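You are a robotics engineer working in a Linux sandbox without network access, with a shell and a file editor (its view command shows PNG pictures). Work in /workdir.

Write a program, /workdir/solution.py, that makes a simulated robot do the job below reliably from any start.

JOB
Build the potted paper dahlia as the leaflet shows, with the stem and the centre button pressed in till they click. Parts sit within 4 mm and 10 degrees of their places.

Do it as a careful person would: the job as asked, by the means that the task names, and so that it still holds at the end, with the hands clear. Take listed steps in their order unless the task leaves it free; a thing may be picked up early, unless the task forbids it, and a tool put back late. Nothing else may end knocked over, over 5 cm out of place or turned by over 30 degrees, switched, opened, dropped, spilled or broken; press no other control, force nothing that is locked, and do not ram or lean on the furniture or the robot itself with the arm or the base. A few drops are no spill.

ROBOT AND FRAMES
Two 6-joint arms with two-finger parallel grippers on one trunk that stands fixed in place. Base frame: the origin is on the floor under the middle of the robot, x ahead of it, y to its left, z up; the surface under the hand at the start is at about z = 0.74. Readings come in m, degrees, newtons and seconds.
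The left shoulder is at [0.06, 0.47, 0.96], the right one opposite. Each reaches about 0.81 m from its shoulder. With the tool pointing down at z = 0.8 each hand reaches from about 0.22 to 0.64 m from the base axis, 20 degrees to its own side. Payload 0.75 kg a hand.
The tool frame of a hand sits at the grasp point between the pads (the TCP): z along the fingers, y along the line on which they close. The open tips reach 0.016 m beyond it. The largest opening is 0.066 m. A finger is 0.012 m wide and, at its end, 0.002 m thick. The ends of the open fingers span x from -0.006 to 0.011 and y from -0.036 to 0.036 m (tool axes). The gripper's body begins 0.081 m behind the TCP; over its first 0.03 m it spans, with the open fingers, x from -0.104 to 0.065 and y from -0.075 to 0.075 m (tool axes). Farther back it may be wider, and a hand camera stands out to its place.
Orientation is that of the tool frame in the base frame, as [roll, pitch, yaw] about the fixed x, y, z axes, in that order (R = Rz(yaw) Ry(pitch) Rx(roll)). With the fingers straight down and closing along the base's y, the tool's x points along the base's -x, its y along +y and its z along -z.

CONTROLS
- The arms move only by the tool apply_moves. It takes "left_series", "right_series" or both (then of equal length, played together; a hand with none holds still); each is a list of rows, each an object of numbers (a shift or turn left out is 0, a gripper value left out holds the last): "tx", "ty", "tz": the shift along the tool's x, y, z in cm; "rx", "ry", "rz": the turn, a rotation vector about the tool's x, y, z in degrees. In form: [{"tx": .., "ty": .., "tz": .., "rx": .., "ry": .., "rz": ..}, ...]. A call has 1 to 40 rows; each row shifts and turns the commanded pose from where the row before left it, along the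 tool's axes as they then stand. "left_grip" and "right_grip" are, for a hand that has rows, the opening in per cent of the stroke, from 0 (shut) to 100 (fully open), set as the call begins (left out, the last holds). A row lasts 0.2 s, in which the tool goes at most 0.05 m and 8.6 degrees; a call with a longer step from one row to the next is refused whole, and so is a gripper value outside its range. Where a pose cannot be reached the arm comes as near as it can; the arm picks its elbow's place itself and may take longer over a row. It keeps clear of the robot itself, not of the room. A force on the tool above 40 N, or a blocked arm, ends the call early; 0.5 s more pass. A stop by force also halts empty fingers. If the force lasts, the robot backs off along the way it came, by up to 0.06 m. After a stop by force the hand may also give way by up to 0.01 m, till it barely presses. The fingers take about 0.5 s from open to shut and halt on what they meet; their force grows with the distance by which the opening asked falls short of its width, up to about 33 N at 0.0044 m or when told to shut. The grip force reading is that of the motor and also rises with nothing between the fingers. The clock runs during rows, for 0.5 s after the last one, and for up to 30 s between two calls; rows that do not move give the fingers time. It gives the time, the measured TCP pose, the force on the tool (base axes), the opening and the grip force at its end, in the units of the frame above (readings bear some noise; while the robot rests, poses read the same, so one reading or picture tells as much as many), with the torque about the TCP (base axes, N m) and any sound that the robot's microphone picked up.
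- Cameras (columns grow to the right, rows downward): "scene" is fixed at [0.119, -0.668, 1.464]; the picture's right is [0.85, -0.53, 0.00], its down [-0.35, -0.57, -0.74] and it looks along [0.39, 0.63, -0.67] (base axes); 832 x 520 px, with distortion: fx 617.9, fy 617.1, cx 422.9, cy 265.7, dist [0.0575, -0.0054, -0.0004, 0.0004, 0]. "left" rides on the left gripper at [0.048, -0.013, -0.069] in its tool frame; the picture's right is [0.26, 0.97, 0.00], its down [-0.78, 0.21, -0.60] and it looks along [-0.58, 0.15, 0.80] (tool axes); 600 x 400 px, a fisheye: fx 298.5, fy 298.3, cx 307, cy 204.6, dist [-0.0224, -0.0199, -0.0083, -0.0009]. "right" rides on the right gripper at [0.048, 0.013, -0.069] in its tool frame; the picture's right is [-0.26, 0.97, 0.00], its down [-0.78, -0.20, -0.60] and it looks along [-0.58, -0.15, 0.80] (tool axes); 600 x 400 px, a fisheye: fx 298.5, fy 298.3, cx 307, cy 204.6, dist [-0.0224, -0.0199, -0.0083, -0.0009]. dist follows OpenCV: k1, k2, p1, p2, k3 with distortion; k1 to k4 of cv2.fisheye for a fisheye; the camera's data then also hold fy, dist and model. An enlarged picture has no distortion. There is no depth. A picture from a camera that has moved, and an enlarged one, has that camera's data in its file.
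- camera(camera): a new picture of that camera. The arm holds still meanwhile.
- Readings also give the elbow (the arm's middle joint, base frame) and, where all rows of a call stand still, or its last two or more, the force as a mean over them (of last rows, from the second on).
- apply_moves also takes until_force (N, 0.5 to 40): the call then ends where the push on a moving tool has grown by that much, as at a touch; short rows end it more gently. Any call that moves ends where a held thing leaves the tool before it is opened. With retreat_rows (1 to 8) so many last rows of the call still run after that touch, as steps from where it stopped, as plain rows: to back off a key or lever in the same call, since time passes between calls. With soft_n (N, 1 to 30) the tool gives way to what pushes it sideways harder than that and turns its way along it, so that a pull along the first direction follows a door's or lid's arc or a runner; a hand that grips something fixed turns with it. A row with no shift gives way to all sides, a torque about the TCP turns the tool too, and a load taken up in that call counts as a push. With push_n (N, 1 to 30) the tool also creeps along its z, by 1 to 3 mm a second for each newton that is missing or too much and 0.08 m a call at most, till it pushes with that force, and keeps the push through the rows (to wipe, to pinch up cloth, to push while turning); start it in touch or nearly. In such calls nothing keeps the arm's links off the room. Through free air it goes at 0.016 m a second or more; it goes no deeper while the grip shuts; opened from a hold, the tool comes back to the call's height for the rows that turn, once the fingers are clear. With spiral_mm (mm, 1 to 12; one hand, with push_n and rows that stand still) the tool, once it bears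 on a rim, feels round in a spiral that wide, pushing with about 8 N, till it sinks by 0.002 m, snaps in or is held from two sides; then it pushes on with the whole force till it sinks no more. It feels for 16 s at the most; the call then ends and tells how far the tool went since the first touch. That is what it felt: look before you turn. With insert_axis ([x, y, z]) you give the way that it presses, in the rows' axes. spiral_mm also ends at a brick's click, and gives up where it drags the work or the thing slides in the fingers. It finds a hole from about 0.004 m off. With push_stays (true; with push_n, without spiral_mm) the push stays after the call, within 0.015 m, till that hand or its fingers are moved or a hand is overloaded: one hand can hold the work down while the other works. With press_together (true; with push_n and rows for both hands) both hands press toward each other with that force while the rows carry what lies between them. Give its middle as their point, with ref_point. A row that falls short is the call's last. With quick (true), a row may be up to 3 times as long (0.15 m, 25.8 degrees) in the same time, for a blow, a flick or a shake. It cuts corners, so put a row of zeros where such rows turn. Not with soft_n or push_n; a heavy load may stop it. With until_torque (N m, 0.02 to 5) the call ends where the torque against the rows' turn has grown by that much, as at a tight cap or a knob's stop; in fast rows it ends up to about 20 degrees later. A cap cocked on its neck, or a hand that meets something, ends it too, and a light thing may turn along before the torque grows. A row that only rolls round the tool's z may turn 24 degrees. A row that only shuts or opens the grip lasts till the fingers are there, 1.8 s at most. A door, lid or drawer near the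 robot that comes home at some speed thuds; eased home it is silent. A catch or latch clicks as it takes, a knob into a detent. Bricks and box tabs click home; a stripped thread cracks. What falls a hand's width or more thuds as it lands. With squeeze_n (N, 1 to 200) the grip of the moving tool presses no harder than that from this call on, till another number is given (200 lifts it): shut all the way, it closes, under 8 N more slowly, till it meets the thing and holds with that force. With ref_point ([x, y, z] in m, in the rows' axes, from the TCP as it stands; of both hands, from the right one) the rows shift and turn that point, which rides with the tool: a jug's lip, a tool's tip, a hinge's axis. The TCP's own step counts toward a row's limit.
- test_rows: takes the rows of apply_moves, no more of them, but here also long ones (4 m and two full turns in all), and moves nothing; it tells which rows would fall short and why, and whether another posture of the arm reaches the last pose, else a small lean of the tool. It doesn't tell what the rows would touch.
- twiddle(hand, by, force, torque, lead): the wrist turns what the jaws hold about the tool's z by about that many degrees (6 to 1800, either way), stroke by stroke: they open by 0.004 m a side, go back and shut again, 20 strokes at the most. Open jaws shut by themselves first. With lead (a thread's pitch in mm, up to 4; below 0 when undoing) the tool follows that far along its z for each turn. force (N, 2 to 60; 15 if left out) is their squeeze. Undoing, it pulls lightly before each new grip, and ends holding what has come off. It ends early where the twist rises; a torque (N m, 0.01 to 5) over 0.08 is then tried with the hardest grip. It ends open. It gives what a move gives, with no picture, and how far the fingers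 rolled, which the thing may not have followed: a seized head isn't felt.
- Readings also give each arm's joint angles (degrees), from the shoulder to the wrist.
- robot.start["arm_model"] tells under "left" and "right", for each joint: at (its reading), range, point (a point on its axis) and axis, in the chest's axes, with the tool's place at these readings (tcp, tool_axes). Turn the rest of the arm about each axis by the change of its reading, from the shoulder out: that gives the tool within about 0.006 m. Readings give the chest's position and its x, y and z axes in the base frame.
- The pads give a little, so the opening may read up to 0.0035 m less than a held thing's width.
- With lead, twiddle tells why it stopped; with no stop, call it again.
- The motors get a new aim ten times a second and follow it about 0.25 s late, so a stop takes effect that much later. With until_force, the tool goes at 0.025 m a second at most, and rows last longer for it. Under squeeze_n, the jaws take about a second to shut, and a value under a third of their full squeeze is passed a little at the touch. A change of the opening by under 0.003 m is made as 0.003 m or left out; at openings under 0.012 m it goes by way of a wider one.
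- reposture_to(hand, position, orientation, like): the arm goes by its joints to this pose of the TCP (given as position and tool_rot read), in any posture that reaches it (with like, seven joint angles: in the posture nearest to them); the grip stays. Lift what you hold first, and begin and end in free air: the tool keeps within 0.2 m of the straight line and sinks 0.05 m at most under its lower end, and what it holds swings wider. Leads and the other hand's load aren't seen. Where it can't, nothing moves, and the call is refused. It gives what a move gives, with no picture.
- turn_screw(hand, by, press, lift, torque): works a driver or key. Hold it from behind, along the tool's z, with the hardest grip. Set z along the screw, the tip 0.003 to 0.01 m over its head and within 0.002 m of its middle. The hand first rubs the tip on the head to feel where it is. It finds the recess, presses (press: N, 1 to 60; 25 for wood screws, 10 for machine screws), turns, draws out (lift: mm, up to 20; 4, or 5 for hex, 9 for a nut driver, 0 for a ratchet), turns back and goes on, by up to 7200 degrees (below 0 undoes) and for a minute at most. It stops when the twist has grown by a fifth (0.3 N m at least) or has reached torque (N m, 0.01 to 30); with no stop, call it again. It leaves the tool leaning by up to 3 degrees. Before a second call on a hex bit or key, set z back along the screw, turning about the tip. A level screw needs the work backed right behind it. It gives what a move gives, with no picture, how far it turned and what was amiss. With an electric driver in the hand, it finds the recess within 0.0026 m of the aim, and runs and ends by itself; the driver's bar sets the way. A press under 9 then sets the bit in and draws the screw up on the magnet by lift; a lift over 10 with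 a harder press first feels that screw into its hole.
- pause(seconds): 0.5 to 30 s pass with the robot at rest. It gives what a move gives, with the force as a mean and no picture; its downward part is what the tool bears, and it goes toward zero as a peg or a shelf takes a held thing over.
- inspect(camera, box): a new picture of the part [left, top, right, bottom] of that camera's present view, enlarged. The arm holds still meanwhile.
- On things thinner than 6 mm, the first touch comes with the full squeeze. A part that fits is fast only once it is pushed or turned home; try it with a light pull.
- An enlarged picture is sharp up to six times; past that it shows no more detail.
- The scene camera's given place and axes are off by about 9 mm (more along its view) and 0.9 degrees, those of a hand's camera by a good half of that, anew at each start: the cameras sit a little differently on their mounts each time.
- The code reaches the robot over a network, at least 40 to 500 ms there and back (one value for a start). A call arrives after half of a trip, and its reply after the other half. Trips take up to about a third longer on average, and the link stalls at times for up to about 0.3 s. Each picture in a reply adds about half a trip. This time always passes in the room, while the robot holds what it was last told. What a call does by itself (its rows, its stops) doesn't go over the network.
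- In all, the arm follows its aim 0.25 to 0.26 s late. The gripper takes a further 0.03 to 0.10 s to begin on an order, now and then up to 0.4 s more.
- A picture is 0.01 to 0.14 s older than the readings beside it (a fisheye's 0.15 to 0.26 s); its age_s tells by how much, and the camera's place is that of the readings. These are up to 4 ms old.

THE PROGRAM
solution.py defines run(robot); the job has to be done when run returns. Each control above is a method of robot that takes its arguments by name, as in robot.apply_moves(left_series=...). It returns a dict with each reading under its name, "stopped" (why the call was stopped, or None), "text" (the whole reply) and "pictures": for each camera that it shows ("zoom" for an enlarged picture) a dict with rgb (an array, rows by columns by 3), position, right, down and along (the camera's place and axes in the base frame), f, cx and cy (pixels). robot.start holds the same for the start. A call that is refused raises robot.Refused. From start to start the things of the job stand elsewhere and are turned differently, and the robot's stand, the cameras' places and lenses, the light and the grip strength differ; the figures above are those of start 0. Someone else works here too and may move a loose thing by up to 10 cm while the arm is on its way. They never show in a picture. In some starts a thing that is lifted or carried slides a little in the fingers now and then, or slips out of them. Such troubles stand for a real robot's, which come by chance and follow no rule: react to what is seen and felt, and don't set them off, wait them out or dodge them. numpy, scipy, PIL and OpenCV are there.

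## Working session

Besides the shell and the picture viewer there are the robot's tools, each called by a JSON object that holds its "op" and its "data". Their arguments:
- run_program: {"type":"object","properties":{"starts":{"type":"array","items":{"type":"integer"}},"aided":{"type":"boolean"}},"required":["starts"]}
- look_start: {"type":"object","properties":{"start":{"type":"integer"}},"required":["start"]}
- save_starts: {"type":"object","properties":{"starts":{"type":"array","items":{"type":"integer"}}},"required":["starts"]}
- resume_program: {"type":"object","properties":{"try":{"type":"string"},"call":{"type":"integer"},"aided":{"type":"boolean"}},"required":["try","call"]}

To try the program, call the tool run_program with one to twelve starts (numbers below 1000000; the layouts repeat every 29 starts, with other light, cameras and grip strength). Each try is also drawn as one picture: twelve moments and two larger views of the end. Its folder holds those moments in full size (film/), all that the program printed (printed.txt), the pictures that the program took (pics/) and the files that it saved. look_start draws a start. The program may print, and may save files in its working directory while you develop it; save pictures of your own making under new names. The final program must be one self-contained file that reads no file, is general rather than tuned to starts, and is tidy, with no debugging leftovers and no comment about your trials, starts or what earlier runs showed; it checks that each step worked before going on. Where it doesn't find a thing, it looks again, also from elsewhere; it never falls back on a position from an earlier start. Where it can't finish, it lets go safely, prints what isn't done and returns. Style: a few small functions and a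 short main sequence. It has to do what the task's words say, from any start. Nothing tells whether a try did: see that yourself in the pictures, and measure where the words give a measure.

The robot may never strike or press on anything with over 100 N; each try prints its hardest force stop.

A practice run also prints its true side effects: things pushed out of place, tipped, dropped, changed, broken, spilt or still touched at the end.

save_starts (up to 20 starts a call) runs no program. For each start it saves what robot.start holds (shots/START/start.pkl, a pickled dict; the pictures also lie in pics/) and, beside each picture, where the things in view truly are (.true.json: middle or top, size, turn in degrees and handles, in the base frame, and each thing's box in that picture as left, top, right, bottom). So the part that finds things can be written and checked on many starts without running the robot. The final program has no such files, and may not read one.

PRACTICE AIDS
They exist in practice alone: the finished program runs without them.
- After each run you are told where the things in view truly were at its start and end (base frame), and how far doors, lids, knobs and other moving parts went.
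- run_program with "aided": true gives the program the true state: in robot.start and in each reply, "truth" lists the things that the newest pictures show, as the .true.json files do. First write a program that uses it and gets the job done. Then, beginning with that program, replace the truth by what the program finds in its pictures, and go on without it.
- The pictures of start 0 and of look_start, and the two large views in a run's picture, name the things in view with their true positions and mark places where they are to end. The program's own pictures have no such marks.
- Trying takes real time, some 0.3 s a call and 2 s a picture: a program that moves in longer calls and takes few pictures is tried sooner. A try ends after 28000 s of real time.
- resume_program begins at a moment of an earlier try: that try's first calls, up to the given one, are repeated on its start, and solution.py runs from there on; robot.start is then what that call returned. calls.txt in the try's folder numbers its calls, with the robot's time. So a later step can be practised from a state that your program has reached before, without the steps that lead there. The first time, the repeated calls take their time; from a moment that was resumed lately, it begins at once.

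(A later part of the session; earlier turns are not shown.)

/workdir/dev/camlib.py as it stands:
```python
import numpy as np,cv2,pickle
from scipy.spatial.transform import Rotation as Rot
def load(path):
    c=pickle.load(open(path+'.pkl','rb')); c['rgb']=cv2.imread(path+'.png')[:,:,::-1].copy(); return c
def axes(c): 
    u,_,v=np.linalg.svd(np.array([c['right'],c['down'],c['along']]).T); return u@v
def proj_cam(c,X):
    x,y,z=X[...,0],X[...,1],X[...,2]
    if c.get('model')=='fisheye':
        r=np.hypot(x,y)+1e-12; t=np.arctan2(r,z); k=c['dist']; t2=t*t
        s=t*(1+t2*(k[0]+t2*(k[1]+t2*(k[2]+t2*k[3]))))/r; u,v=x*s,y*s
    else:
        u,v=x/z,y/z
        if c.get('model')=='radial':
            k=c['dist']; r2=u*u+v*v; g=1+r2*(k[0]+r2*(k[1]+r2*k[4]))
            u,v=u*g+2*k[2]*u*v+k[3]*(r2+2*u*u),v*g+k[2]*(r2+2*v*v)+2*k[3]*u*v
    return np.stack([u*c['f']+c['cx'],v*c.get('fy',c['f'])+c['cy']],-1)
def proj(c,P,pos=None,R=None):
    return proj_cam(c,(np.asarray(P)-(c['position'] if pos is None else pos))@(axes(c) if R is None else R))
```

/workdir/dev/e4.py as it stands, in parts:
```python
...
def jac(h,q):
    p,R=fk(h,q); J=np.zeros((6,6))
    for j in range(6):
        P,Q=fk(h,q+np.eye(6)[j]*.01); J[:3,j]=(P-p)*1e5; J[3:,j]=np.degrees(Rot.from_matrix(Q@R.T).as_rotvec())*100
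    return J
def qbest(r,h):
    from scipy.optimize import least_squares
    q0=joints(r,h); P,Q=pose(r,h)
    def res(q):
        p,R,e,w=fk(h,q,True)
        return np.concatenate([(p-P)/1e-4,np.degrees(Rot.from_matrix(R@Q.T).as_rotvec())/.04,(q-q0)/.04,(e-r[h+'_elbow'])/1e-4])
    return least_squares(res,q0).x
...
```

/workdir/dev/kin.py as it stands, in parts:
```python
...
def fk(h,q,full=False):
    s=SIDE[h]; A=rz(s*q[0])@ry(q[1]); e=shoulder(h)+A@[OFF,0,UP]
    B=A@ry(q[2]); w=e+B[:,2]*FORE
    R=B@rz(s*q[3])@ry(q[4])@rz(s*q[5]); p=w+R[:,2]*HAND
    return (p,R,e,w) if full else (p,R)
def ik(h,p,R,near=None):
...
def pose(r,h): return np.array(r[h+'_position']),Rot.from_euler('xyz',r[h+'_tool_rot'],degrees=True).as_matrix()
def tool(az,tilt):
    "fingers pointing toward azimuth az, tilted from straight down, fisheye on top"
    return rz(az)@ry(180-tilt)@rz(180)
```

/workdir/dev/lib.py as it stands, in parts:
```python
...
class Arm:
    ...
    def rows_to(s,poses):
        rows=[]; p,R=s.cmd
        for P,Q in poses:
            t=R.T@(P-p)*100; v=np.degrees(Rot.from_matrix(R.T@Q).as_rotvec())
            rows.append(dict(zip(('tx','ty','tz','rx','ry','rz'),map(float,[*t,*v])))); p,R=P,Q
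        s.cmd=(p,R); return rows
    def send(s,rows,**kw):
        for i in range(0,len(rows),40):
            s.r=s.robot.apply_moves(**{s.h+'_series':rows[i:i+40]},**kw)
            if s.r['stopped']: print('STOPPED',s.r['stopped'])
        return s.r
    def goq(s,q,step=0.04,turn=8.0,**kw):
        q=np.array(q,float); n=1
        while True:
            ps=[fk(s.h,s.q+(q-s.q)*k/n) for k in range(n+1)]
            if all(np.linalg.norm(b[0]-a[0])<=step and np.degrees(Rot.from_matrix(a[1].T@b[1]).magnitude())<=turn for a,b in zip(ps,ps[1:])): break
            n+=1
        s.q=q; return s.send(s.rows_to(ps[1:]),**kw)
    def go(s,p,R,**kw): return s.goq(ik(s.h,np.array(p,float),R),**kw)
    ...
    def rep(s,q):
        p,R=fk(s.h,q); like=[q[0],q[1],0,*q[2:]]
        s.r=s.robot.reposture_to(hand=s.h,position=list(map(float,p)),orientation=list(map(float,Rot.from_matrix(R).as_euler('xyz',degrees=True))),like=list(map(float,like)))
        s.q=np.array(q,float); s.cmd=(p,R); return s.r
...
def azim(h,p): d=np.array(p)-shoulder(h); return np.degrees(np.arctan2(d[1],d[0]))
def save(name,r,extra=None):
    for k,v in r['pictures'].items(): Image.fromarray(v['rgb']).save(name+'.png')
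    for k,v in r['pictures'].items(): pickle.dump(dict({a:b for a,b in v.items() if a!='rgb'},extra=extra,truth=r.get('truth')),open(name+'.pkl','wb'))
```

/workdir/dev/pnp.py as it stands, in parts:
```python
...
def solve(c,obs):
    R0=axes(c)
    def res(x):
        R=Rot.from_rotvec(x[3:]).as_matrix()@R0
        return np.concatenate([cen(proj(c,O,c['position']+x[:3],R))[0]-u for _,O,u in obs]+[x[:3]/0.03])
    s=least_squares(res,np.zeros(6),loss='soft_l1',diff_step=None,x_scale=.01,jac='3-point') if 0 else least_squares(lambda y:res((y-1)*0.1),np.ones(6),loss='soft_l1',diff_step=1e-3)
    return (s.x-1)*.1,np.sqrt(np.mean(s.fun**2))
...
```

```bash
cd /workdir; head -62 runs/006_start0/printed.txt
```

```text
0 0 t 8.3 err [ 2.49  9.11  2.94 -0.43 -0.79  0.33] lag [ 0.15  0.43  0.18  0.45  0.13 -0.28]
0 1 t 9.3 err [-1.21 -0.09 12.34 -0.91 -0.65 -0.11] lag [ 0.22  2.27 -0.    0.01  0.56  0.12]
0 2 t 10.2 err [ 0.79 -0.39  4.94 -0.16 -0.48 -0.01] lag [ 0.01  2.02  0.88 -0.23 -0.28 -0.01]
0 3 t 11.2 err [ 0.39 -0.09  0.54  0.   -0.34 -0.16] lag [-0.01  2.12  0.64  0.27  0.25 -0.  ]
0 4 t 12.1 err [-0.71  0.91 -0.66  0.38  0.02 -0.14] lag [-0.01  2.17 -0.23  0.26  0.48  0.11]
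   drift [-0.1  0.2  0.3]
1 0 t 15.2 err [ 6.38 -9.51  1.83  0.31  0.06 -0.1 ] lag [-0.02  2.06 -0.08  0.24  0.4   0.08]
1 1 t 16.0 err [ 2.48  0.79  5.93 -0.26 -0.31  0.07] lag [-0.04  0.22  1.29 -0.28 -0.19  0.47]
1 2 t 16.9 err [ 0.18  0.29  2.53 -0.17 -0.14  0.17] lag [ 0.27  1.31  1.22 -0.29 -0.24  0.39]
1 3 t 17.7 err [-1.12  0.69 -1.67  0.26  0.66  0.27] lag [ 0.04  1.96  0.68  0.14 -0.09 -0.04]
1 4 t 18.6 err [ 0.18  0.79  1.53  0.07 -0.04  0.19] lag [ 0.04  0.13  1.45 -0.07 -0.54 -0.01]
   drift [-0.2  0.1 -0.3]
2 0 t 21.8 err [-1.56  2.25  3.1   0.05 -0.25  0.25] lag [ 0.07  0.28  1.22 -0.06 -0.29 -0.  ]
2 1 t 22.9 err [-0.16 -0.15  4.5  -0.09 -0.52 -0.16] lag [ 0.03  2.39 -0.13  0.26  0.27 -0.11]
2 2 t 23.8 err [ 0.44 -0.55  1.6  -0.07 -0.3  -0.01] lag [-0.23  2.2   0.85  0.57  0.22 -0.15]
2 3 t 24.8 err [-0.86  0.45 -1.5   0.17  0.14  0.19] lag [ 0.03  1.17  1.17  0.04  0.11 -0.04]
2 4 t 25.8 err [ 0.64 -1.05  1.8  -0.26 -0.31  0.17] lag [-0.26  1.16  0.11  0.64 -0.3  -0.51]
   drift [-0.3  0.7 -0.6]
3 0 t 28.9 err [-11.86   3.76   2.28  -0.5   -0.41   0.06] lag [-0.26  1.15  0.17  0.54 -0.11 -0.48]
3 1 t 29.8 err [ 0.24 -1.34 -0.92 -0.17  0.2   0.06] lag [-0.24  2.16 -0.12  0.33  0.37 -0.46]
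3 2 t 30.7 err [-0.56 -0.14  0.88 -0.24 -0.1  -0.08] lag [ 0.06  0.39  0.91 -0.38  0.01  0.1 ]
3 3 t 31.5 err [ 0.14  0.16  1.18  0.03 -0.13 -0.11] lag [-0.03  2.2   0.1  -0.18  0.14  0.06]
3 4 t 32.4 err [-0.36 -0.54  0.18 -0.1   0.17  0.02] lag [ 0.04  1.19  0.51  0.19  0.27 -0.04]
   drift [ 0.4 -0.2  0.8]
4 0 t 35.6 err [ 4.08  0.21 -2.97 -0.05  0.25 -0.08] lag [ 0.03  1.19  0.39  0.17  0.27 -0.01]
4 1 t 36.5 err [-0.42 -1.29  1.13 -0.09 -0.18 -0.07] lag [ 0.1   0.25  1.26 -0.13 -0.18  0.35]
4 2 t 37.3 err [-0.12 -0.39 -0.77 -0.07  0.04  0.07] lag [-0.25  1.27  0.23  0.33  0.68 -0.1 ]
4 3 t 38.2 err [ 0.48  0.51 -0.97  0.22 -0.12  0.1 ] lag [-0.03  1.22  0.57  0.01  0.49 -0.03]
4 4 t 39.0 err [-0.02  0.01 -1.47  0.05  0.09  0.13] lag [-0.03  1.18  0.65  0.27 -0.28 -0.03]
   drift [0.  0.2 0. ]
5 0 t 42.2 err [  1.96 -10.66  -0.47   0.05   0.09   0.13] lag [-0.02  1.16  0.7   0.21 -0.3  -0.01]
5 1 t 43.1 err [ 0.16 -0.36  0.23 -0.07  0.04 -0.03] lag [-0.27  0.22  1.26  0.25 -0.29 -0.44]
5 2 t 43.9 err [-0.24  0.24 -1.07  0.09  0.18 -0.07] lag [-0.04  1.27  0.32 -0.08  0.69 -0.02]
5 3 t 44.8 err [ 0.16  0.04 -0.97  0.05  0.09 -0.07] lag [-0.05  1.2   0.63 -0.05 -0.31 -0.05]
   drift [0.  0.  0.2]
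6 0 t 48.0 err [-3.84  2.1   2.3   0.05  0.09 -0.07] lag [-0.05  1.2   0.61 -0.05 -0.3  -0.06]
6 1 t 48.9 err [-0.34  0.7  -0.2   0.34 -0.07  0.06] lag [-0.34  2.2   0.04  0.23  0.32 -0.04]
6 2 t 49.7 err [ 1.66  0.9   0.9  -0.17 -0.14  0.17] lag [-0.09  1.2   0.74  0.17 -0.17  0.08]
6 3 t 50.6 err [-0.94  0.8  -1.7   0.26  0.31  0.19] lag [ 0.09  1.22  0.37  0.35  0.25 -0.17]
6 4 t 51.4 err [-0.94  0.7  -1.7   0.26  0.31  0.09] lag [-0.03  1.22  0.63 -0.02 -0.67  0.01]
   drift [-0.2  0.2 -0.2]
7 0 t 54.6 err [0.49 4.06 0.81 0.21 0.23 0.09] lag [-0.04  1.19  0.71 -0.01 -0.65  0.01]
7 1 t 55.5 err [ 0.59  0.06  1.61 -0.43 -0.11  0.1 ] lag [ 0.25  2.28  0.05 -0.16 -0.22  0.32]
7 2 t 56.4 err [-0.61  0.46 -2.19  0.21  0.23  0.19] lag [ 0.18  2.13  0.59 -0.09  0.04 -0.16]
7 3 t 57.2 err [-0.21  0.76 -1.89  0.48  0.2   0.26] lag [-0.    1.18 -0.16  0.07  0.05 -0.06]
7 4 t 58.1 err [-0.21  0.66 -1.39  0.36  0.15  0.2 ] lag [ 0.    0.05  1.45  0.34 -0.81 -0.04]
   drift [ 0.2 -0.3  0. ]
8 0 t 61.3 err [10.49  4.8  -5.79  0.36  0.15  0.2 ] lag [ 0.01  0.14  1.31  0.34 -0.78 -0.04]
8 1 t 62.3 err [-1.41 -2.    1.21 -0.33 -0.28  0.12] lag [-0.08  0.38  1.    0.2  -0.15 -0.15]
8 2 t 63.1 err [ 0.29 -0.2   0.81 -0.24 -0.1  -0.38] lag [-0.08  2.38 -0.36  0.04  0.52 -0.01]
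8 3 t 64.0 err [ 1.29 -0.    2.11 -0.36 -0.15  0.06] lag [ 0.14  2.31  0.01 -0.    0.45  0.01]
8 4 t 64.8 err [-0.81  1.4  -2.29  0.4   0.24  0.1 ] lag [ 0.11  1.31  0.83  0.18  0.22 -0.17]
   drift [ 0.5 -0.1  1.5]
9 0 t 68.1 err [-12.27  -7.53   0.5    0.57   0.38   0.16] lag [ 0.08  1.3   0.63  0.19  0.22 -0.21]
9 1 t 69.0 err [ 2.43  0.17  0.9  -0.24 -0.1   0.32] lag [ 0.03  2.08  0.41  0.25 -0.41 -0.44]
9 2 t 69.9 err [ 0.53 -0.83  1.8  -0.33 -0.28 -0.08] lag [ 0.11  0.26  1.19  0.02 -0.22  0.02]
9 3 t 70.8 err [-0.47 -0.23  0.8  -0.07  0.04 -0.03] lag [ 0.01  1.21  0.64  0.1   0.3  -0.16]
9 4 t 71.6 err [-0.87 -0.03  0.4   0.09  0.18 -0.07] lag [ 0.04  1.21  0.66 -0.16 -0.18 -0.05]
   drift [0.  0.1 0. ]
10 0 t 74.8 err [ 2.96 -0.85 -3.07  0.02  0.21 -0.03] lag [ 0.04  1.2   0.7  -0.19 -0.19 -0.08]
10 1 t 75.6 err [-0.24 -0.45  1.33 -0.02 -0.22 -0.11] lag [ 0.04  0.38  1.07  0.06 -0.19  0.02]
10 2 t 76.5 err [-2.24 -0.65 -0.17 -0.03  0.47 -0.24] lag [-0.16  1.26  0.56 -0.07  0.05  0.13]
```

```bash
cd /workdir; python3 - <<'EOF'
import pickle,numpy as np
import cv2
L=pickle.load(open('runs/006_start0/log.pkl','rb'))
q,c,q2,dq=map(np.array,zip(*L))
im=np.full((700,1500,3),255,np.uint8)
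for j in range(6):
    x=q[:,j]-c[:,j]; y=q2[:,j]-q[:,j]
    ox,oy=(j%3)*500+250,(j//3)*350+175; xm=[0,1.2,.6,0,0,0][j]; sx=[300,100,130,200,200,200][j]
    cv2.line(im,(ox-240,oy),(ox+240,oy),(0,0,0)); cv2.line(im,(ox,oy-170),(ox,oy+170),(0,0,0))
    for k in np.arange(-2,2.1,.2): cv2.line(im,(int(ox+k*sx),oy-3),(int(ox+k*sx),oy+3),(0,0,0)) if abs(k*sx)<240 else 0; cv2.line(im,(ox-3,int(oy+k*200)),(ox+3,int(oy+k*200)),(0,0,0)) if abs(k)<.85 else 0
    for a,b in zip(x,y):
        if abs(b)<.85 and abs((xm-a)*sx)<245: cv2.circle(im,(int(ox+(xm-a)*sx),int(oy-b*200)),3,(0,0,255),-1)
    cv2.putText(im,f'j{j+1} (ticks 0.2 deg)',(ox-240,oy-150),0,.6,(0,0,0))
cv2.imwrite('view/a.png',im)
from PIL import Image
d='runs/006_start0/'
W=Image.new('RGB',(1500,1100),'white'); W.paste(Image.open('view/a.png'),(0,0))
for k,n in enumerate(['s_00','s_01']): W.paste(Image.open(d+n+'.png').resize((400,400)),(k*400,700))
W.paste(Image.open(d+'leaf0.png'),(800,700)); W.save('view/a.png')
EOF
```

```text
(no output)
```

View /workdir/view/a.png

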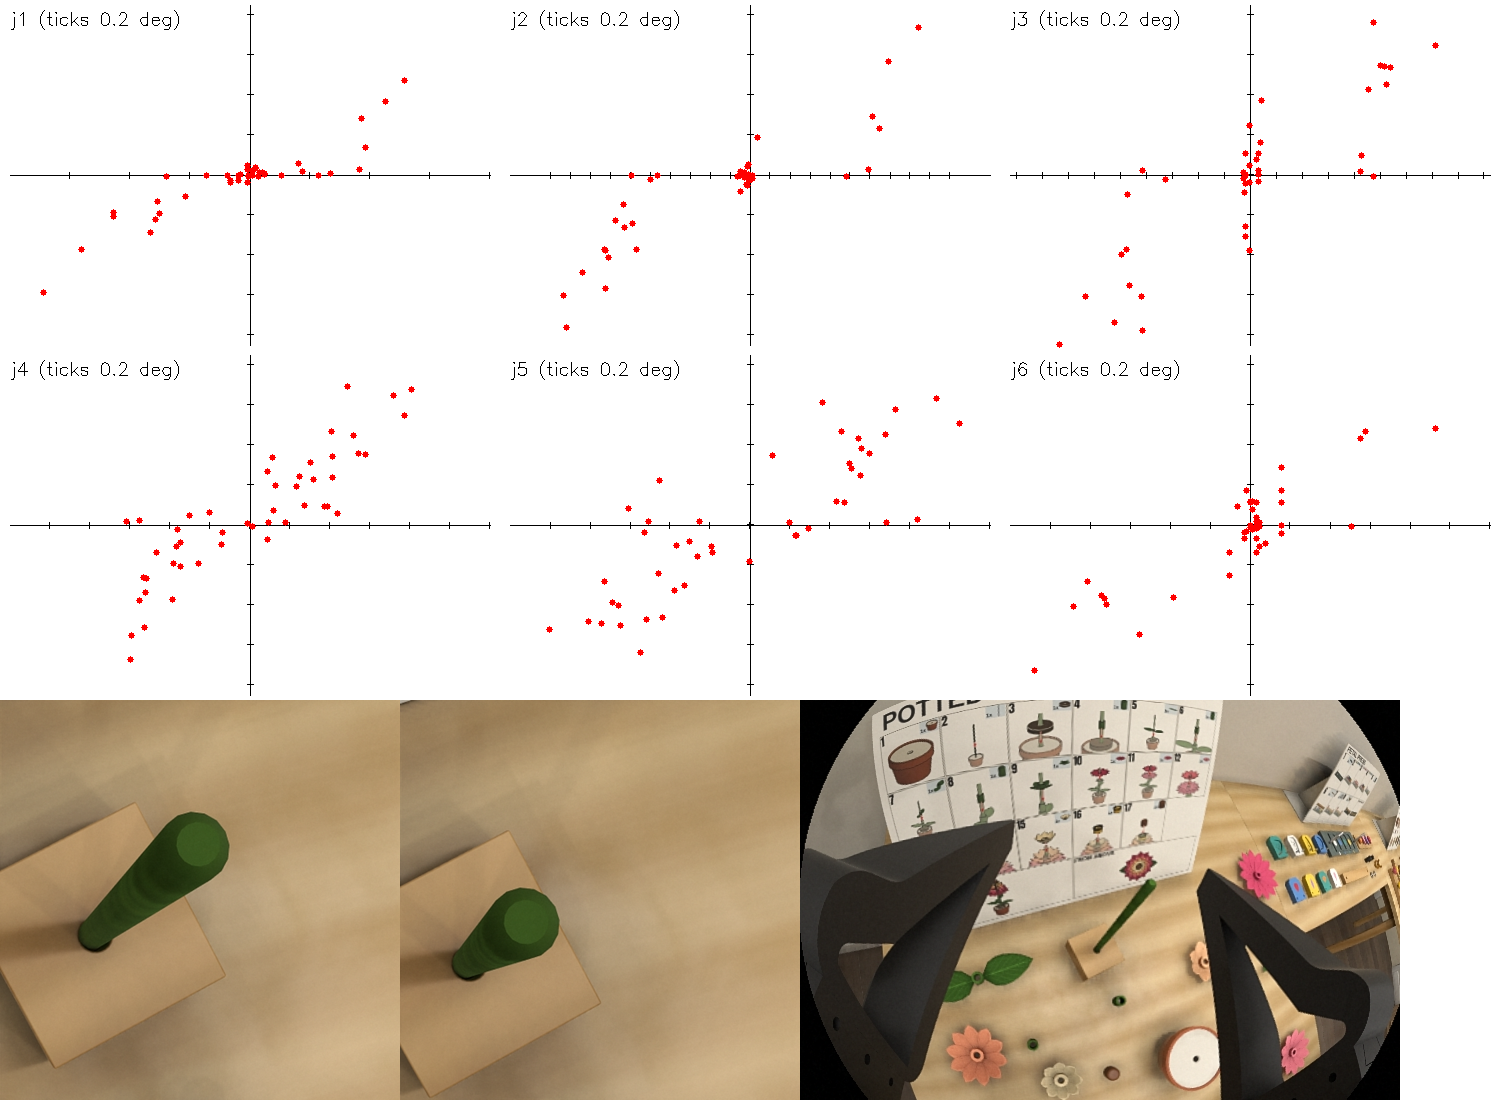

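```bash
cd /workdir; python3 - <<'EOF'
import pickle,numpy as np
np.set_printoptions(precision=2,suppress=True,linewidth=200)
L=pickle.load(open('runs/006_start0/log.pkl','rb'))
for k in range(1,len(L)):
    q,c,q2,dq=L[k]
    if dq[2]==0: print('dcmd',c-L[k-1][1],'moved',q2-q,'lag0',q-c)
EOF
cat > dev/e5.py <<'EOF'
def run(robot):
    np.set_printoptions(precision=2,suppress=True,linewidth=200)
    h='left'; a=Arm(robot,h)
    p0=np.array([0.33,0.2,1.04]); a.rep(ik(h,p0,tool(azim(h,p0)+15,35)))
    p0=np.array([0.520,0.04,1.03]); R=tool(azim(h,p0)+15,35)
    a.go(p0,R); log=[]
    def mv(cmd,n):
        q=qbest(a.r,h); c0=a.q.copy(); rows=a.rows_to([fk(h,c0+(cmd-c0)*k/n) for k in range(1,n+1)]); a.q=cmd.copy(); a.send(rows)
        q2=qbest(a.r,h); log.append((q,cmd.copy(),q2,n)); print(n,'dcmd',cmd-c0,'moved',q2-q,'lag',q2-cmd)
    mid=np.array([0,1.25,.6,0,0,0])
    for n in (1,5):
        mv(qbest(a.r,h)-mid,5); mv(a.q,1)
        for j,d in ((1,.9),(1,-.9),(1,-.9),(1,.9),(2,.45),(2,-.9),(2,.45)):
            mv(a.q+np.eye(6)[j]*d,n)
    for j in (3,4):
        for d in [.15]*5+[-.15]*8: mv(a.q+np.eye(6)[j]*d,1)
    pickle.dump(log,open('log.pkl','wb'))
EOF
(cat dev/kin.py dev/lib.py; sed -n '1,/^def run/p' dev/e4.py | head -n -1; cat dev/e5.py) > solution.py
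```

```text
dcmd [ 0.23 -0.69 -0.51  0.59  0.79  0.12] moved [ 0.02 -0.94  0.37  0.35 -0.05 -0.01] lag0 [-0.01  2.96  0.51 -0.58 -0.23  0.  ]
dcmd [ 0.2  -1.02  0.7  -0.64 -0.78  0.36] moved [-0.03 -0.37  0.16 -0.21 -0.64 -0.07] lag0 [0.06 2.34 0.52 0.35 0.55 0.03]
dcmd [ 0.25 -0.23 -0.73 -0.29 -0.04 -0.21] moved [-0.   -0.41  0.25  0.02 -0.08 -0.25] lag0 [-0.23  2.62  0.6   0.55  0.3   0.1 ]
dcmd [-0.04  0.96 -0.43 -0.7  -0.11  0.08] moved [ 0.03 -0.05 -0.03 -0.34  0.02 -0.02] lag0 [ 0.01  1.24  0.54  0.52  0.25 -0.01]
dcmd [ 0.49 -0.98  0.66 -0.6  -0.64  0.38] moved [ 0.14  0.04 -0.38 -0.14  0.22 -0.07] lag0 [-0.39  1.23  0.6   0.47  0.45 -0.03]
dcmd [-0.21  0.04 -0.38  0.64  0.15 -0.07] moved [ 0.01 -0.01 -0.04  0.31 -0.04 -0.  ] lag0 [-0.04  1.23  0.6  -0.3   0.53 -0.03]
dcmd [ 0.01 -0.01 -0.04 -0.52  0.72 -0.  ] moved [ 0.01 -0.05  0.05 -0.26 -0.05 -0.  ] lag0 [-0.04  1.23  0.6   0.53 -0.23 -0.03]
dcmd [ 0.01  0.05 -0.31  0.04  1.12  0.02] moved [ 0.   -0.01 -0.    0.07  0.12 -0.02] lag0 [-0.05  1.21  0.63 -0.12 -0.43 -0.03]
dcmd [ 0.03  0.98 -0.59 -0.33  0.88 -0.01] moved [ 0.28 -0.01  0.11 -0.38  0.38  0.11] lag0 [-0.37  1.22  0.63  0.55 -0.56 -0.03]
dcmd [-0.4  -0.01  0.11 -0.13 -0.83  0.11] moved [-0.22  0.   -0.26  0.05 -0.4  -0.14] lag0 [ 0.31  1.22  0.63  0.3   0.66 -0.03]
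dcmd [ 0.12  0.   -0.26  0.37  0.94 -0.14] moved [-0.01 -0.    0.   -0.01  0.01  0.04] lag0 [-0.03  1.22  0.63 -0.01 -0.68 -0.03]
dcmd [-0.06 -0.1  -0.58  0.15 -0.74  0.37] moved [-0.13 -0.24 -0.04  0.23 -0.47 -0.11] lag0 [ 0.31  2.38  0.64 -0.32  0.52 -0.05]
dcmd [ 0.07 -0.96  0.54 -0.12 -0.91  0.17] moved [-0.03 -0.01 -0.02 -0.04 -0.39 -0.  ] lag0 [ 0.04  1.22  0.65  0.14  0.69 -0.16]
dcmd [-0.03 -0.01 -0.02  0.19  0.29 -0.  ] moved [-0.   -0.01  0.01 -0.07 -0.18  0.11] lag0 [ 0.04  1.22  0.65 -0.09  0.   -0.16]
dcmd [ 0.22 -0.87  0.43 -0.54 -0.57  0.18] moved [ 0.02  0.01 -0.09 -0.67 -0.33  0.29] lag0 [-0.17  1.25  0.64  0.6   0.38 -0.16]
dcmd [-0.14  0.01 -0.09  0.64  0.59  0.29] moved [ 0.04 -0.01  0.    0.65  0.43 -0.04] lag0 [-0.02  1.25  0.64 -0.72 -0.54 -0.16]
dcmd [-0.04  1.   -0.57 -0.22 -0.03 -0.26] moved [ 0.03 -0.01  0.08 -0.19 -0.11  0.17] lag0 [-0.02  1.32  0.55  0.38  0.19  0.02]
dcmd [-0.29  1.03  0.44  0.58  0.17 -0.61] moved [-0.37 -0.08  0.11  0.55  0.11 -0.91] lag0 [ 0.56  1.3   0.54 -0.77 -0.47  1.14]
dcmd [ 0.3  -0.08  0.11  0.01 -0.25  0.78] moved [-0.    0.01  0.    0.19  0.35  0.43] lag0 [-0.11  1.3   0.54 -0.23 -0.11 -0.55]
dcmd [ 0.05  0.01  0.   -0.42 -0.2  -0.18] moved [ 0.06 -0.    0.02 -0.37 -0.46  0.09] lag0 [-0.16  1.3   0.54  0.39  0.44  0.06]
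```

{"op": "run_program", "data": {"starts": [0], "aided": true}}

```text
start 0: the program ran to its end; ended at 52 s after 46 calls; force stops 0; side effects: none; picture: runs/007_start0/film.png
truly, at the start (base frame, m): weighted clay pot middle [0.351, -0.052, 0.765], turned -2.0 degrees; felt soil disc middle [0.247, -0.132, 0.745], turned 86.0 degrees; stem sleeve middle [0.457, 0.013, 0.75], turned -96.0 degrees; large leaf pair middle [0.528, 0.186, 0.746], turned 98.0 degrees; stem sleeve middle [0.548, -0.19, 0.75], turned 26.0 degrees; small leaf pair middle [0.447, -0.303, 0.746], turned -60.0 degrees; stem sleeve middle [0.431, 0.137, 0.75], turned 134.0 degrees; star calyx middle [0.284, 0.098, 0.746], turned -65.0 degrees; crimson petal ring middle [0.257, 0.244, 0.745], turned 74.0 degrees; dark pink petal ring middle [0.595, -0.333, 0.746], turned -95.0 degrees; rose pink petal ring middle [0.242, -0.28, 0.748], turned -51.0 degrees; coral petal ring middle [0.43, 0.212, 0.749], turned -1.0 degrees; peach petal ring middle [0.472, -0.137, 0.749], turned 12.0 degrees; cream petal ring middle [0.376, 0.116, 0.749], turned -10.0 degrees; stamen ring middle [0.255, -0.017, 0.745], turned -139.0 degrees; flower stem middle [0.529, 0.032, 0.858], turned 12.0 degrees
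truly, at the end (base frame, m): weighted clay pot middle [0.351, -0.052, 0.765], turned -2.0 degrees; felt soil disc middle [0.247, -0.132, 0.745], turned 86.0 degrees; stem sleeve middle [0.457, 0.013, 0.75], turned -96.0 degrees; large leaf pair middle [0.528, 0.186, 0.746], turned 98.0 degrees; stem sleeve middle [0.548, -0.19, 0.75], turned 26.0 degrees; small leaf pair middle [0.447, -0.303, 0.746], turned -60.0 degrees; stem sleeve middle [0.431, 0.137, 0.75], turned 134.0 degrees; star calyx middle [0.284, 0.098, 0.746], turned -65.0 degrees; crimson petal ring middle [0.257, 0.244, 0.745], turned 74.0 degrees; dark pink petal ring middle [0.595, -0.333, 0.746], turned -95.0 degrees; rose pink petal ring middle [0.242, -0.28, 0.748], turned -51.0 degrees; coral petal ring middle [0.43, 0.212, 0.749], turned -1.0 degrees; peach petal ring middle [0.472, -0.137, 0.749], turned 12.0 degrees; cream petal ring middle [0.376, 0.116, 0.749], turned -10.0 degrees; stamen ring middle [0.255, -0.017, 0.745], turned -139.0 degrees; flower stem middle [0.529, 0.032, 0.858], turned 12.0 degrees
.   -0.   -0.01 -0.    0.   -0.  ] lag [-0.03  1.24  0.15  0.31  0.28 -0.03]
1 dcmd [ 0.    0.    0.   -0.15  0.    0.  ] moved [-0.   -0.01  0.02 -0.13  0.21 -0.06] lag [-0.03  1.24  0.17  0.33  0.49 -0.09]
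1 dcmd [ 0.    0.    0.   -0.15  0.    0.  ] moved [ 0.    0.   -0.   -0.35 -0.12  0.  ] lag [-0.03  1.24  0.17  0.13  0.37 -0.09]
1 dcmd [ 0.    0.    0.   -0.15  0.    0.  ] moved [-0.01 -0.01  0.01 -0.   -0.01 -0.  ] lag [-0.03  1.24  0.18  0.28  0.36 -0.09]
1 dcmd [ 0.    0.    0.   -0.15  0.    0.  ] moved [-0.   -0.01  0.03 -0.   -0.05  0.  ] lag [-0.03  1.23  0.2   0.43  0.31 -0.09]
1 dcmd [ 0.    0.    0.   -0.15  0.    0.  ] moved [-0.01 -0.01  0.04 -0.41 -0.22  0.02] lag [-0.05  1.22  0.24  0.16  0.09 -0.07]
1 dcmd [ 0.    0.    0.   -0.15  0.    0.  ] moved [0. 0. 0. 0. 0. 0.] lag [-0.05  1.22  0.24  0.31  0.09 -0.07]
1 dcmd [0.   0.   0.   0.   0.15 0.  ] moved [ 0.   -0.    0.01 -0.12  0.09 -0.01] lag [-0.04  1.22  0.26  0.19  0.03 -0.08]
1 dcmd [0.   0.   0.   0.   0.15 0.  ] moved [0. 0. 0. 0. 0. 0.] lag [-0.04  1.22  0.26  0.19 -0.12 -0.08]
1 dcmd [0.   0.   0.   0.   0.15 0.  ] moved [-0.01 -0.06  0.09  0.02 -0.   -0.01] lag [-0.05  1.16  0.34  0.21 -0.27 -0.09]
1 dcmd [0.   0.   0.   0.   0.15 0.  ] moved [ 0.01  0.   -0.01  0.01  0.56 -0.04] lag [-0.04  1.17  0.34  0.22  0.14 -0.13]
1 dcmd [0.   0.   0.   0.   0.15 0.  ] moved [ 0.   -0.   -0.01 -0.    0.   -0.  ] lag [-0.04  1.16  0.33  0.22 -0.01 -0.13]
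1 dcmd [ 0.    0.    0.    0.   -0.15  0.  ] moved [ 0.   -0.   -0.01 -0.    0.   -0.  ] lag [-0.04  1.16  0.32  0.22  0.15 -0.13]
1 dcmd [ 0.    0.    0.    0.   -0.15  0.  ] moved [ 0.01  0.07 -0.13 -0.03  0.17  0.01] lag [-0.03  1.23  0.19  0.18  0.47 -0.12]
1 dcmd [ 0.    0.    0.    0.   -0.15  0.  ] moved [-0.01 -0.07  0.07  0.   -0.26 -0.  ] lag [-0.03  1.16  0.25  0.19  0.35 -0.12]
1 dcmd [ 0.    0.    0.    0.   -0.15  0.  ] moved [-0.01 -0.02  0.06 -0.01 -0.08  0.  ] lag [-0.04  1.15  0.31  0.18  0.42 -0.12]
1 dcmd [ 0.    0.    0.    0.   -0.15  0.  ] moved [-0.    0.01 -0.02  0.01 -0.24 -0.  ] lag [-0.05  1.16  0.29  0.19  0.33 -0.12]
1 dcmd [ 0.    0.    0.    0.   -0.15  0.  ] moved [-0.02  0.07 -0.13  0.02  0.05 -0.02] lag [-0.06  1.23  0.16  0.2   0.53 -0.14]
1 dcmd [ 0.    0.    0.    0.   -0.15  0.  ] moved [ 0.01 -0.08  0.09 -0.02 -0.26  0.01] lag [-0.06  1.15  0.25  0.18  0.42 -0.13]
1 dcmd [ 0.    0.    0.    0.   -0.15  0.  ] moved [-0.01  0.08 -0.13 -0.    0.06  0.04] lag [-0.06  1.23  0.12  0.18  0.63 -0.09]
```

```bash
cd /workdir; head -31 runs/007_start0/printed.txt
```

```text
5 dcmd [ 0.14 -1.24  1.26 -0.03 -0.75  0.28] moved [ 0.01  0.22 -0.1   0.01  0.    0.01] lag [0.01 1.47 0.5  0.01 0.   0.01]
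1 dcmd [0. 0. 0. 0. 0. 0.] moved [-0.   -0.01  0.01  0.   -0.01  0.  ] lag [ 0.01  1.46  0.52  0.01 -0.    0.01]
1 dcmd [0.  0.9 0.  0.  0.  0. ] moved [-0.01 -0.01  0.39 -0.01 -0.18 -0.01] lag [-0.    0.55  0.91 -0.   -0.19  0.  ]
1 dcmd [ 0.  -0.9  0.   0.   0.   0. ] moved [ 0.01  0.   -0.04 -0.06  0.26  0.02] lag [ 0.01  1.45  0.87 -0.06  0.07  0.02]
1 dcmd [ 0.  -0.9  0.   0.   0.   0. ] moved [-0.01 -0.02 -0.33  0.16  0.23  0.01] lag [0.   2.33 0.55 0.1  0.3  0.03]
1 dcmd [0.  0.9 0.  0.  0.  0. ] moved [ 0.03 -0.05  0.04 -0.13 -0.46  0.05] lag [ 0.04  1.38  0.59 -0.03 -0.16  0.07]
1 dcmd [0.   0.   0.45 0.   0.   0.  ] moved [-0.05 -0.06  0.35  0.05 -0.04 -0.05] lag [-0.01  1.32  0.49  0.02 -0.2   0.03]
1 dcmd [ 0.   0.  -0.9  0.   0.   0. ] moved [ 0.    0.02 -0.33  0.08  0.15 -0.  ] lag [-0.01  1.34  1.06  0.1  -0.04  0.02]
1 dcmd [0.   0.   0.45 0.   0.   0.  ] moved [-0.   -0.04 -0.01 -0.07 -0.02  0.01] lag [-0.01  1.3   0.6   0.03 -0.07  0.03]
5 dcmd [-0.01  0.05  0.    0.03 -0.07  0.03] moved [0. 0. 0. 0. 0. 0.] lag [0.   1.25 0.6  0.   0.   0.  ]
1 dcmd [0. 0. 0. 0. 0. 0.] moved [ 0.   -0.   -0.01 -0.    0.   -0.  ] lag [ 0.    1.25  0.59 -0.    0.   -0.  ]
5 dcmd [0.  0.9 0.  0.  0.  0. ] moved [ 0.03  0.09 -0.01 -0.08  0.08  0.04] lag [ 0.03  0.43  0.58 -0.08  0.09  0.04]
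5 dcmd [ 0.  -0.9  0.   0.   0.   0. ] moved [-0.03  0.07 -0.14  0.15  0.07 -0.06] lag [ 0.    1.41  0.44  0.07  0.15 -0.02]
5 dcmd [ 0.  -0.9  0.   0.   0.   0. ] moved [ 0.   -0.12  0.09 -0.1  -0.07  0.02] lag [ 0.01  2.18  0.53 -0.03  0.08  0.01]
5 dcmd [0.  0.9 0.  0.  0.  0. ] moved [-0.   -0.02 -0.05 -0.    0.09 -0.01] lag [ 0.01  1.27  0.49 -0.03  0.17  0.  ]
5 dcmd [0.   0.   0.45 0.   0.   0.  ] moved [-0.   -0.02  0.22  0.04 -0.17  0.01] lag [ 0.    1.25  0.26  0.   -0.    0.01]
5 dcmd [ 0.   0.  -0.9  0.   0.   0. ] moved [-0.   -0.01 -0.41  0.08  0.1  -0.02] lag [ 0.    1.24  0.75  0.09  0.09 -0.01]
5 dcmd [0.   0.   0.45 0.   0.   0.  ] moved [ 0.   -0.   -0.02  0.1   0.13 -0.08] lag [ 0.    1.24  0.28  0.19  0.22 -0.08]
1 dcmd [0.   0.   0.   0.15 0.   0.  ] moved [ 0.    0.   -0.03 -0.01  0.03  0.  ] lag [ 0.01  1.24  0.25  0.03  0.25 -0.08]
1 dcmd [0.   0.   0.   0.15 0.   0.  ] moved [-0.   -0.   -0.02 -0.    0.   -0.  ] lag [ 0.    1.24  0.23 -0.13  0.25 -0.08]
1 dcmd [0.   0.   0.   0.15 0.   0.  ] moved [-0.    0.01 -0.03  0.    0.03 -0.  ] lag [ 0.    1.25  0.2  -0.27  0.27 -0.09]
1 dcmd [0.   0.   0.   0.15 0.   0.  ] moved [-0.02 -0.   -0.02  0.59  0.    0.06] lag [-0.02  1.25  0.17  0.16  0.28 -0.03]
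1 dcmd [0.   0.   0.   0.15 0.   0.  ] moved [-0.    0.   -0.01 -0.   -0.   -0.  ] lag [-0.03  1.25  0.16  0.01  0.27 -0.03]
1 dcmd [ 0.    0.    0.   -0.15  0.    0.  ] moved [0. 0. 0. 0. 0. 0.] lag [-0.03  1.25  0.16  0.16  0.27 -0.03]
1 dcmd [ 0.    0.    0.   -0.15  0.    0.  ] moved [ 0.   -0.   -0.01 -0.    0.   -0.  ] lag [-0.03  1.24  0.15  0.31  0.28 -0.03]
1 dcmd [ 0.    0.    0.   -0.15  0.    0.  ] moved [-0.   -0.01  0.02 -0.13  0.21 -0.06] lag [-0.03  1.24  0.17  0.33  0.49 -0.09]
1 dcmd [ 0.    0.    0.   -0.15  0.    0.  ] moved [ 0.    0.   -0.   -0.35 -0.12  0.  ] lag [-0.03  1.24  0.17  0.13  0.37 -0.09]
1 dcmd [ 0.    0.    0.   -0.15  0.    0.  ] moved [-0.01 -0.01  0.01 -0.   -0.01 -0.  ] lag [-0.03  1.24  0.18  0.28  0.36 -0.09]
1 dcmd [ 0.    0.    0.   -0.15  0.    0.  ] moved [-0.   -0.01  0.03 -0.   -0.05  0.  ] lag [-0.03  1.23  0.2   0.43  0.31 -0.09]
1 dcmd [ 0.    0.    0.   -0.15  0.    0.  ] moved [-0.01 -0.01  0.04 -0.41 -0.22  0.02] lag [-0.05  1.22  0.24  0.16  0.09 -0.07]
1 dcmd [ 0.    0.    0.   -0.15  0.    0.  ] moved [0. 0. 0. 0. 0. 0.] lag [-0.05  1.22  0.24  0.31  0.09 -0.07]
```

```bash
cd /workdir
cat > dev/e6.py <<'EOF'
def run(robot):
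    np.set_printoptions(precision=2,suppress=True,linewidth=200)
    h='left'; a=Arm(robot,h)
    p0=np.array([0.33,0.2,1.04]); a.rep(ik(h,p0,tool(azim(h,p0)+15,35)))
    p0=np.array([0.500,0.04,1.03]); R=tool(azim(h,p0)+15,35)
    a.go(p0,R); logs={}
    rng=np.random.default_rng(0)
    for name,wig in (('none',[0]),('w1',[1.0,0]),('w2',[2.0,0]),('w3',[1.5,-1.5,0]),('w4',[3,-3,0])):
        lo=np.array([-.25,.25,.15,-.15,-.15,-.3]); hi=np.array([.25,2.2,1.0,.15,.35,.3]); log=[]; errs=[]
        for n in range(16):
            q=qbest(a.r,h); P,Q=pose(a.r,h)
            if n%2==0: p=p0+rng.uniform(-1,1,3)*.004
            e=np.r_[(p-P)*1000,np.degrees(Rot.from_matrix(R@Q.T).as_rotvec())]
            dq=np.linalg.solve(jac(h,q),e)
            cmd=q+dq-np.where(dq>0,lo,hi)
            c0=a.q.copy(); rows=a.rows_to([fk(h,cmd+np.eye(6)[5]*w) for w in wig]); a.q=cmd.copy(); a.send(rows)
            q2=qbest(a.r,h); log.append((q,cmd,q2,dq)); errs.append((p-pose(a.r,h)[0])*1000)
            for j in range(6):
                if abs(dq[j])>0.08:
                    arr=lo if dq[j]>0 else hi; arr[j]+=0.4*(q2[j]-cmd[j]-arr[j])
        q,c,q2,dq=map(np.array,zip(*log)); lag=q2-c
        sd=[np.sqrt(np.mean([np.var(lag[m,j]) for m in (dq[:,j]>0.05,dq[:,j]<-0.05) if m.sum()>1])) for j in range(6)]
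        print(name,'lag sd',np.array(sd),'rms',np.sqrt(np.mean(np.array(errs[4:])**2,0)),'lo',lo,'hi',hi); logs[name]=log
    pickle.dump(logs,open('log.pkl','wb'))
EOF
(cat dev/kin.py dev/lib.py; sed -n '1,/^def run/p' dev/e4.py | head -n -1; cat dev/e6.py) > solution.py
```

```text
(no output)
```

{"op": "run_program", "data": {"starts": [0], "aided": true}}

```text
start 0: the program ran to its end; ended at 96 s after 82 calls; force stops 0; side effects: none; picture: runs/008_start0/film.png
truly, at the start (base frame, m): weighted clay pot middle [0.351, -0.052, 0.765], turned -2.0 degrees; felt soil disc middle [0.247, -0.132, 0.745], turned 86.0 degrees; stem sleeve middle [0.457, 0.013, 0.75], turned -96.0 degrees; large leaf pair middle [0.528, 0.186, 0.746], turned 98.0 degrees; stem sleeve middle [0.548, -0.19, 0.75], turned 26.0 degrees; small leaf pair middle [0.447, -0.303, 0.746], turned -60.0 degrees; stem sleeve middle [0.431, 0.137, 0.75], turned 134.0 degrees; star calyx middle [0.284, 0.098, 0.746], turned -65.0 degrees; crimson petal ring middle [0.257, 0.244, 0.745], turned 74.0 degrees; dark pink petal ring middle [0.595, -0.333, 0.746], turned -95.0 degrees; rose pink petal ring middle [0.242, -0.28, 0.748], turned -51.0 degrees; coral petal ring middle [0.43, 0.212, 0.749], turned -1.0 degrees; peach petal ring middle [0.472, -0.137, 0.749], turned 12.0 degrees; cream petal ring middle [0.376, 0.116, 0.749], turned -10.0 degrees; stamen ring middle [0.255, -0.017, 0.745], turned -139.0 degrees; flower stem middle [0.529, 0.032, 0.858], turned 12.0 degrees
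truly, at the end (base frame, m): weighted clay pot middle [0.351, -0.052, 0.765], turned -2.0 degrees; felt soil disc middle [0.247, -0.132, 0.745], turned 86.0 degrees; stem sleeve middle [0.457, 0.013, 0.75], turned -96.0 degrees; large leaf pair middle [0.528, 0.186, 0.746], turned 98.0 degrees; stem sleeve middle [0.548, -0.19, 0.75], turned 26.0 degrees; small leaf pair middle [0.447, -0.303, 0.746], turned -60.0 degrees; stem sleeve middle [0.431, 0.137, 0.75], turned 134.0 degrees; star calyx middle [0.284, 0.098, 0.746], turned -65.0 degrees; crimson petal ring middle [0.257, 0.244, 0.745], turned 74.0 degrees; dark pink petal ring middle [0.595, -0.333, 0.746], turned -95.0 degrees; rose pink petal ring middle [0.242, -0.28, 0.748], turned -51.0 degrees; coral petal ring middle [0.43, 0.212, 0.749], turned -1.0 degrees; peach petal ring middle [0.472, -0.137, 0.749], turned 12.0 degrees; cream petal ring middle [0.376, 0.116, 0.749], turned -10.0 degrees; stamen ring middle [0.255, -0.017, 0.745], turned -139.0 degrees; flower stem middle [0.529, 0.032, 0.858], turned 12.0 degrees
none lag sd [0.09 0.13 0.26 0.15 0.26 0.17] rms [0.75 0.86 1.17] lo [-0.21  0.23  0.23 -0.12 -0.17 -0.21] hi [0.19 2.06 1.1  0.16 0.25 0.08]
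w1 lag sd [0.07 0.06 0.13 0.13 0.09 0.18] rms [0.72 0.7  0.78] lo [-0.15  0.34  0.35  0.02 -0.13  0.19] hi [0.12 2.05 1.02 0.1  0.14 0.45]
w2 lag sd [0.03 0.1  0.25 0.17 0.21 0.15] rms [0.68 0.45 0.85] lo [-0.19  0.34  0.44 -0.03 -0.11  0.29] hi [ 0.13  1.98  0.97  0.05 -0.    0.2 ]
w3 lag sd [0.05 0.12 0.24 0.12 0.17 0.21] rms [0.56 0.52 0.82] lo [-0.19  0.38  0.3   0.04 -0.11 -0.22] hi [ 0.1   2.09  0.99  0.12  0.13 -0.24]
w4 lag sd [0.04 0.1  0.2  0.08 0.19 0.21] rms [0.51 0.64 1.08] lo [-0.17  0.3   0.4   0.13  0.05 -0.18] hi [ 0.15  2.02  0.74  0.06 -0.   -0.39]
```

```bash
cd /workdir
cat > dev/e7.py <<'EOF'
def run(robot):
    h='right'; a=Arm(robot,h); Arm(robot,'left').rep([95,-20,105,0,95,0])
    p0=np.array([0.33,-0.2,1.06]); a.rep(ik(h,p0,tool(azim(h,p0)-20,35)))
    a.goq(ik(h,np.array([.52,-.10,1.06]),tool(10,70)))
    r=robot.camera(camera=h); save('leaf0',r)
    k=0
    for y in (20,110,200):
        for x in (150,240,330,420):
            save(f'leaf_{k:02d}',robot.inspect(camera=h,box=[x,y,x+105,y+105])); k+=1
EOF
cat dev/kin.py dev/lib.py dev/e7.py > solution.py
cat > dev/leafrect.py <<'EOF'
import sys; sys.path.insert(0,'dev')
from camlib import *
c=load('runs/002_start0/z_all') if 0 else None
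EOF
python3 -c "
from PIL import Image
d='runs/006_start0/'
W=Image.new('RGB',(1200,600))
for k,n in enumerate(['leafA','leafB']):
    im=Image.open(d+n+'.png'); w,h=im.size; W.paste(im.crop((w//2-h//2,0,w//2+h//2,h)).resize((600,600),Image.BICUBIC),(k*600,0))
W.save('view/a.png')"
```

```text
(no output)
```

{"op": "run_program", "data": {"starts": [0], "aided": true}}

```text
start 0: the program ran to its end; ended at 13 s after 16 calls; force stops 0; side effects: none; picture: runs/009_start0/film.png
truly, at the start (base frame, m): weighted clay pot middle [0.351, -0.052, 0.765], turned -2.0 degrees; felt soil disc middle [0.247, -0.132, 0.745], turned 86.0 degrees; stem sleeve middle [0.457, 0.013, 0.75], turned -96.0 degrees; large leaf pair middle [0.528, 0.186, 0.746], turned 98.0 degrees; stem sleeve middle [0.548, -0.19, 0.75], turned 26.0 degrees; small leaf pair middle [0.447, -0.303, 0.746], turned -60.0 degrees; stem sleeve middle [0.431, 0.137, 0.75], turned 134.0 degrees; star calyx middle [0.284, 0.098, 0.746], turned -65.0 degrees; crimson petal ring middle [0.257, 0.244, 0.745], turned 74.0 degrees; dark pink petal ring middle [0.595, -0.333, 0.746], turned -95.0 degrees; rose pink petal ring middle [0.242, -0.28, 0.748], turned -51.0 degrees; coral petal ring middle [0.43, 0.212, 0.749], turned -1.0 degrees; peach petal ring middle [0.472, -0.137, 0.749], turned 12.0 degrees; cream petal ring middle [0.376, 0.116, 0.749], turned -10.0 degrees; stamen ring middle [0.255, -0.017, 0.745], turned -139.0 degrees; flower stem middle [0.529, 0.032, 0.858], turned 12.0 degrees
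truly, at the end (base frame, m): weighted clay pot middle [0.351, -0.052, 0.765], turned -2.0 degrees; felt soil disc middle [0.247, -0.132, 0.745], turned 86.0 degrees; stem sleeve middle [0.457, 0.013, 0.75], turned -96.0 degrees; large leaf pair middle [0.528, 0.186, 0.746], turned 98.0 degrees; stem sleeve middle [0.548, -0.19, 0.75], turned 26.0 degrees; small leaf pair middle [0.447, -0.303, 0.746], turned -60.0 degrees; stem sleeve middle [0.431, 0.137, 0.75], turned 134.0 degrees; star calyx middle [0.284, 0.098, 0.746], turned -65.0 degrees; crimson petal ring middle [0.257, 0.244, 0.745], turned 74.0 degrees; dark pink petal ring middle [0.595, -0.333, 0.746], turned -95.0 degrees; rose pink petal ring middle [0.242, -0.28, 0.748], turned -51.0 degrees; coral petal ring middle [0.43, 0.212, 0.749], turned -1.0 degrees; peach petal ring middle [0.472, -0.137, 0.749], turned 12.0 degrees; cream petal ring middle [0.376, 0.116, 0.749], turned -10.0 degrees; stamen ring middle [0.255, -0.017, 0.745], turned -139.0 degrees; flower stem middle [0.529, 0.032, 0.858], turned 12.0 degrees
```

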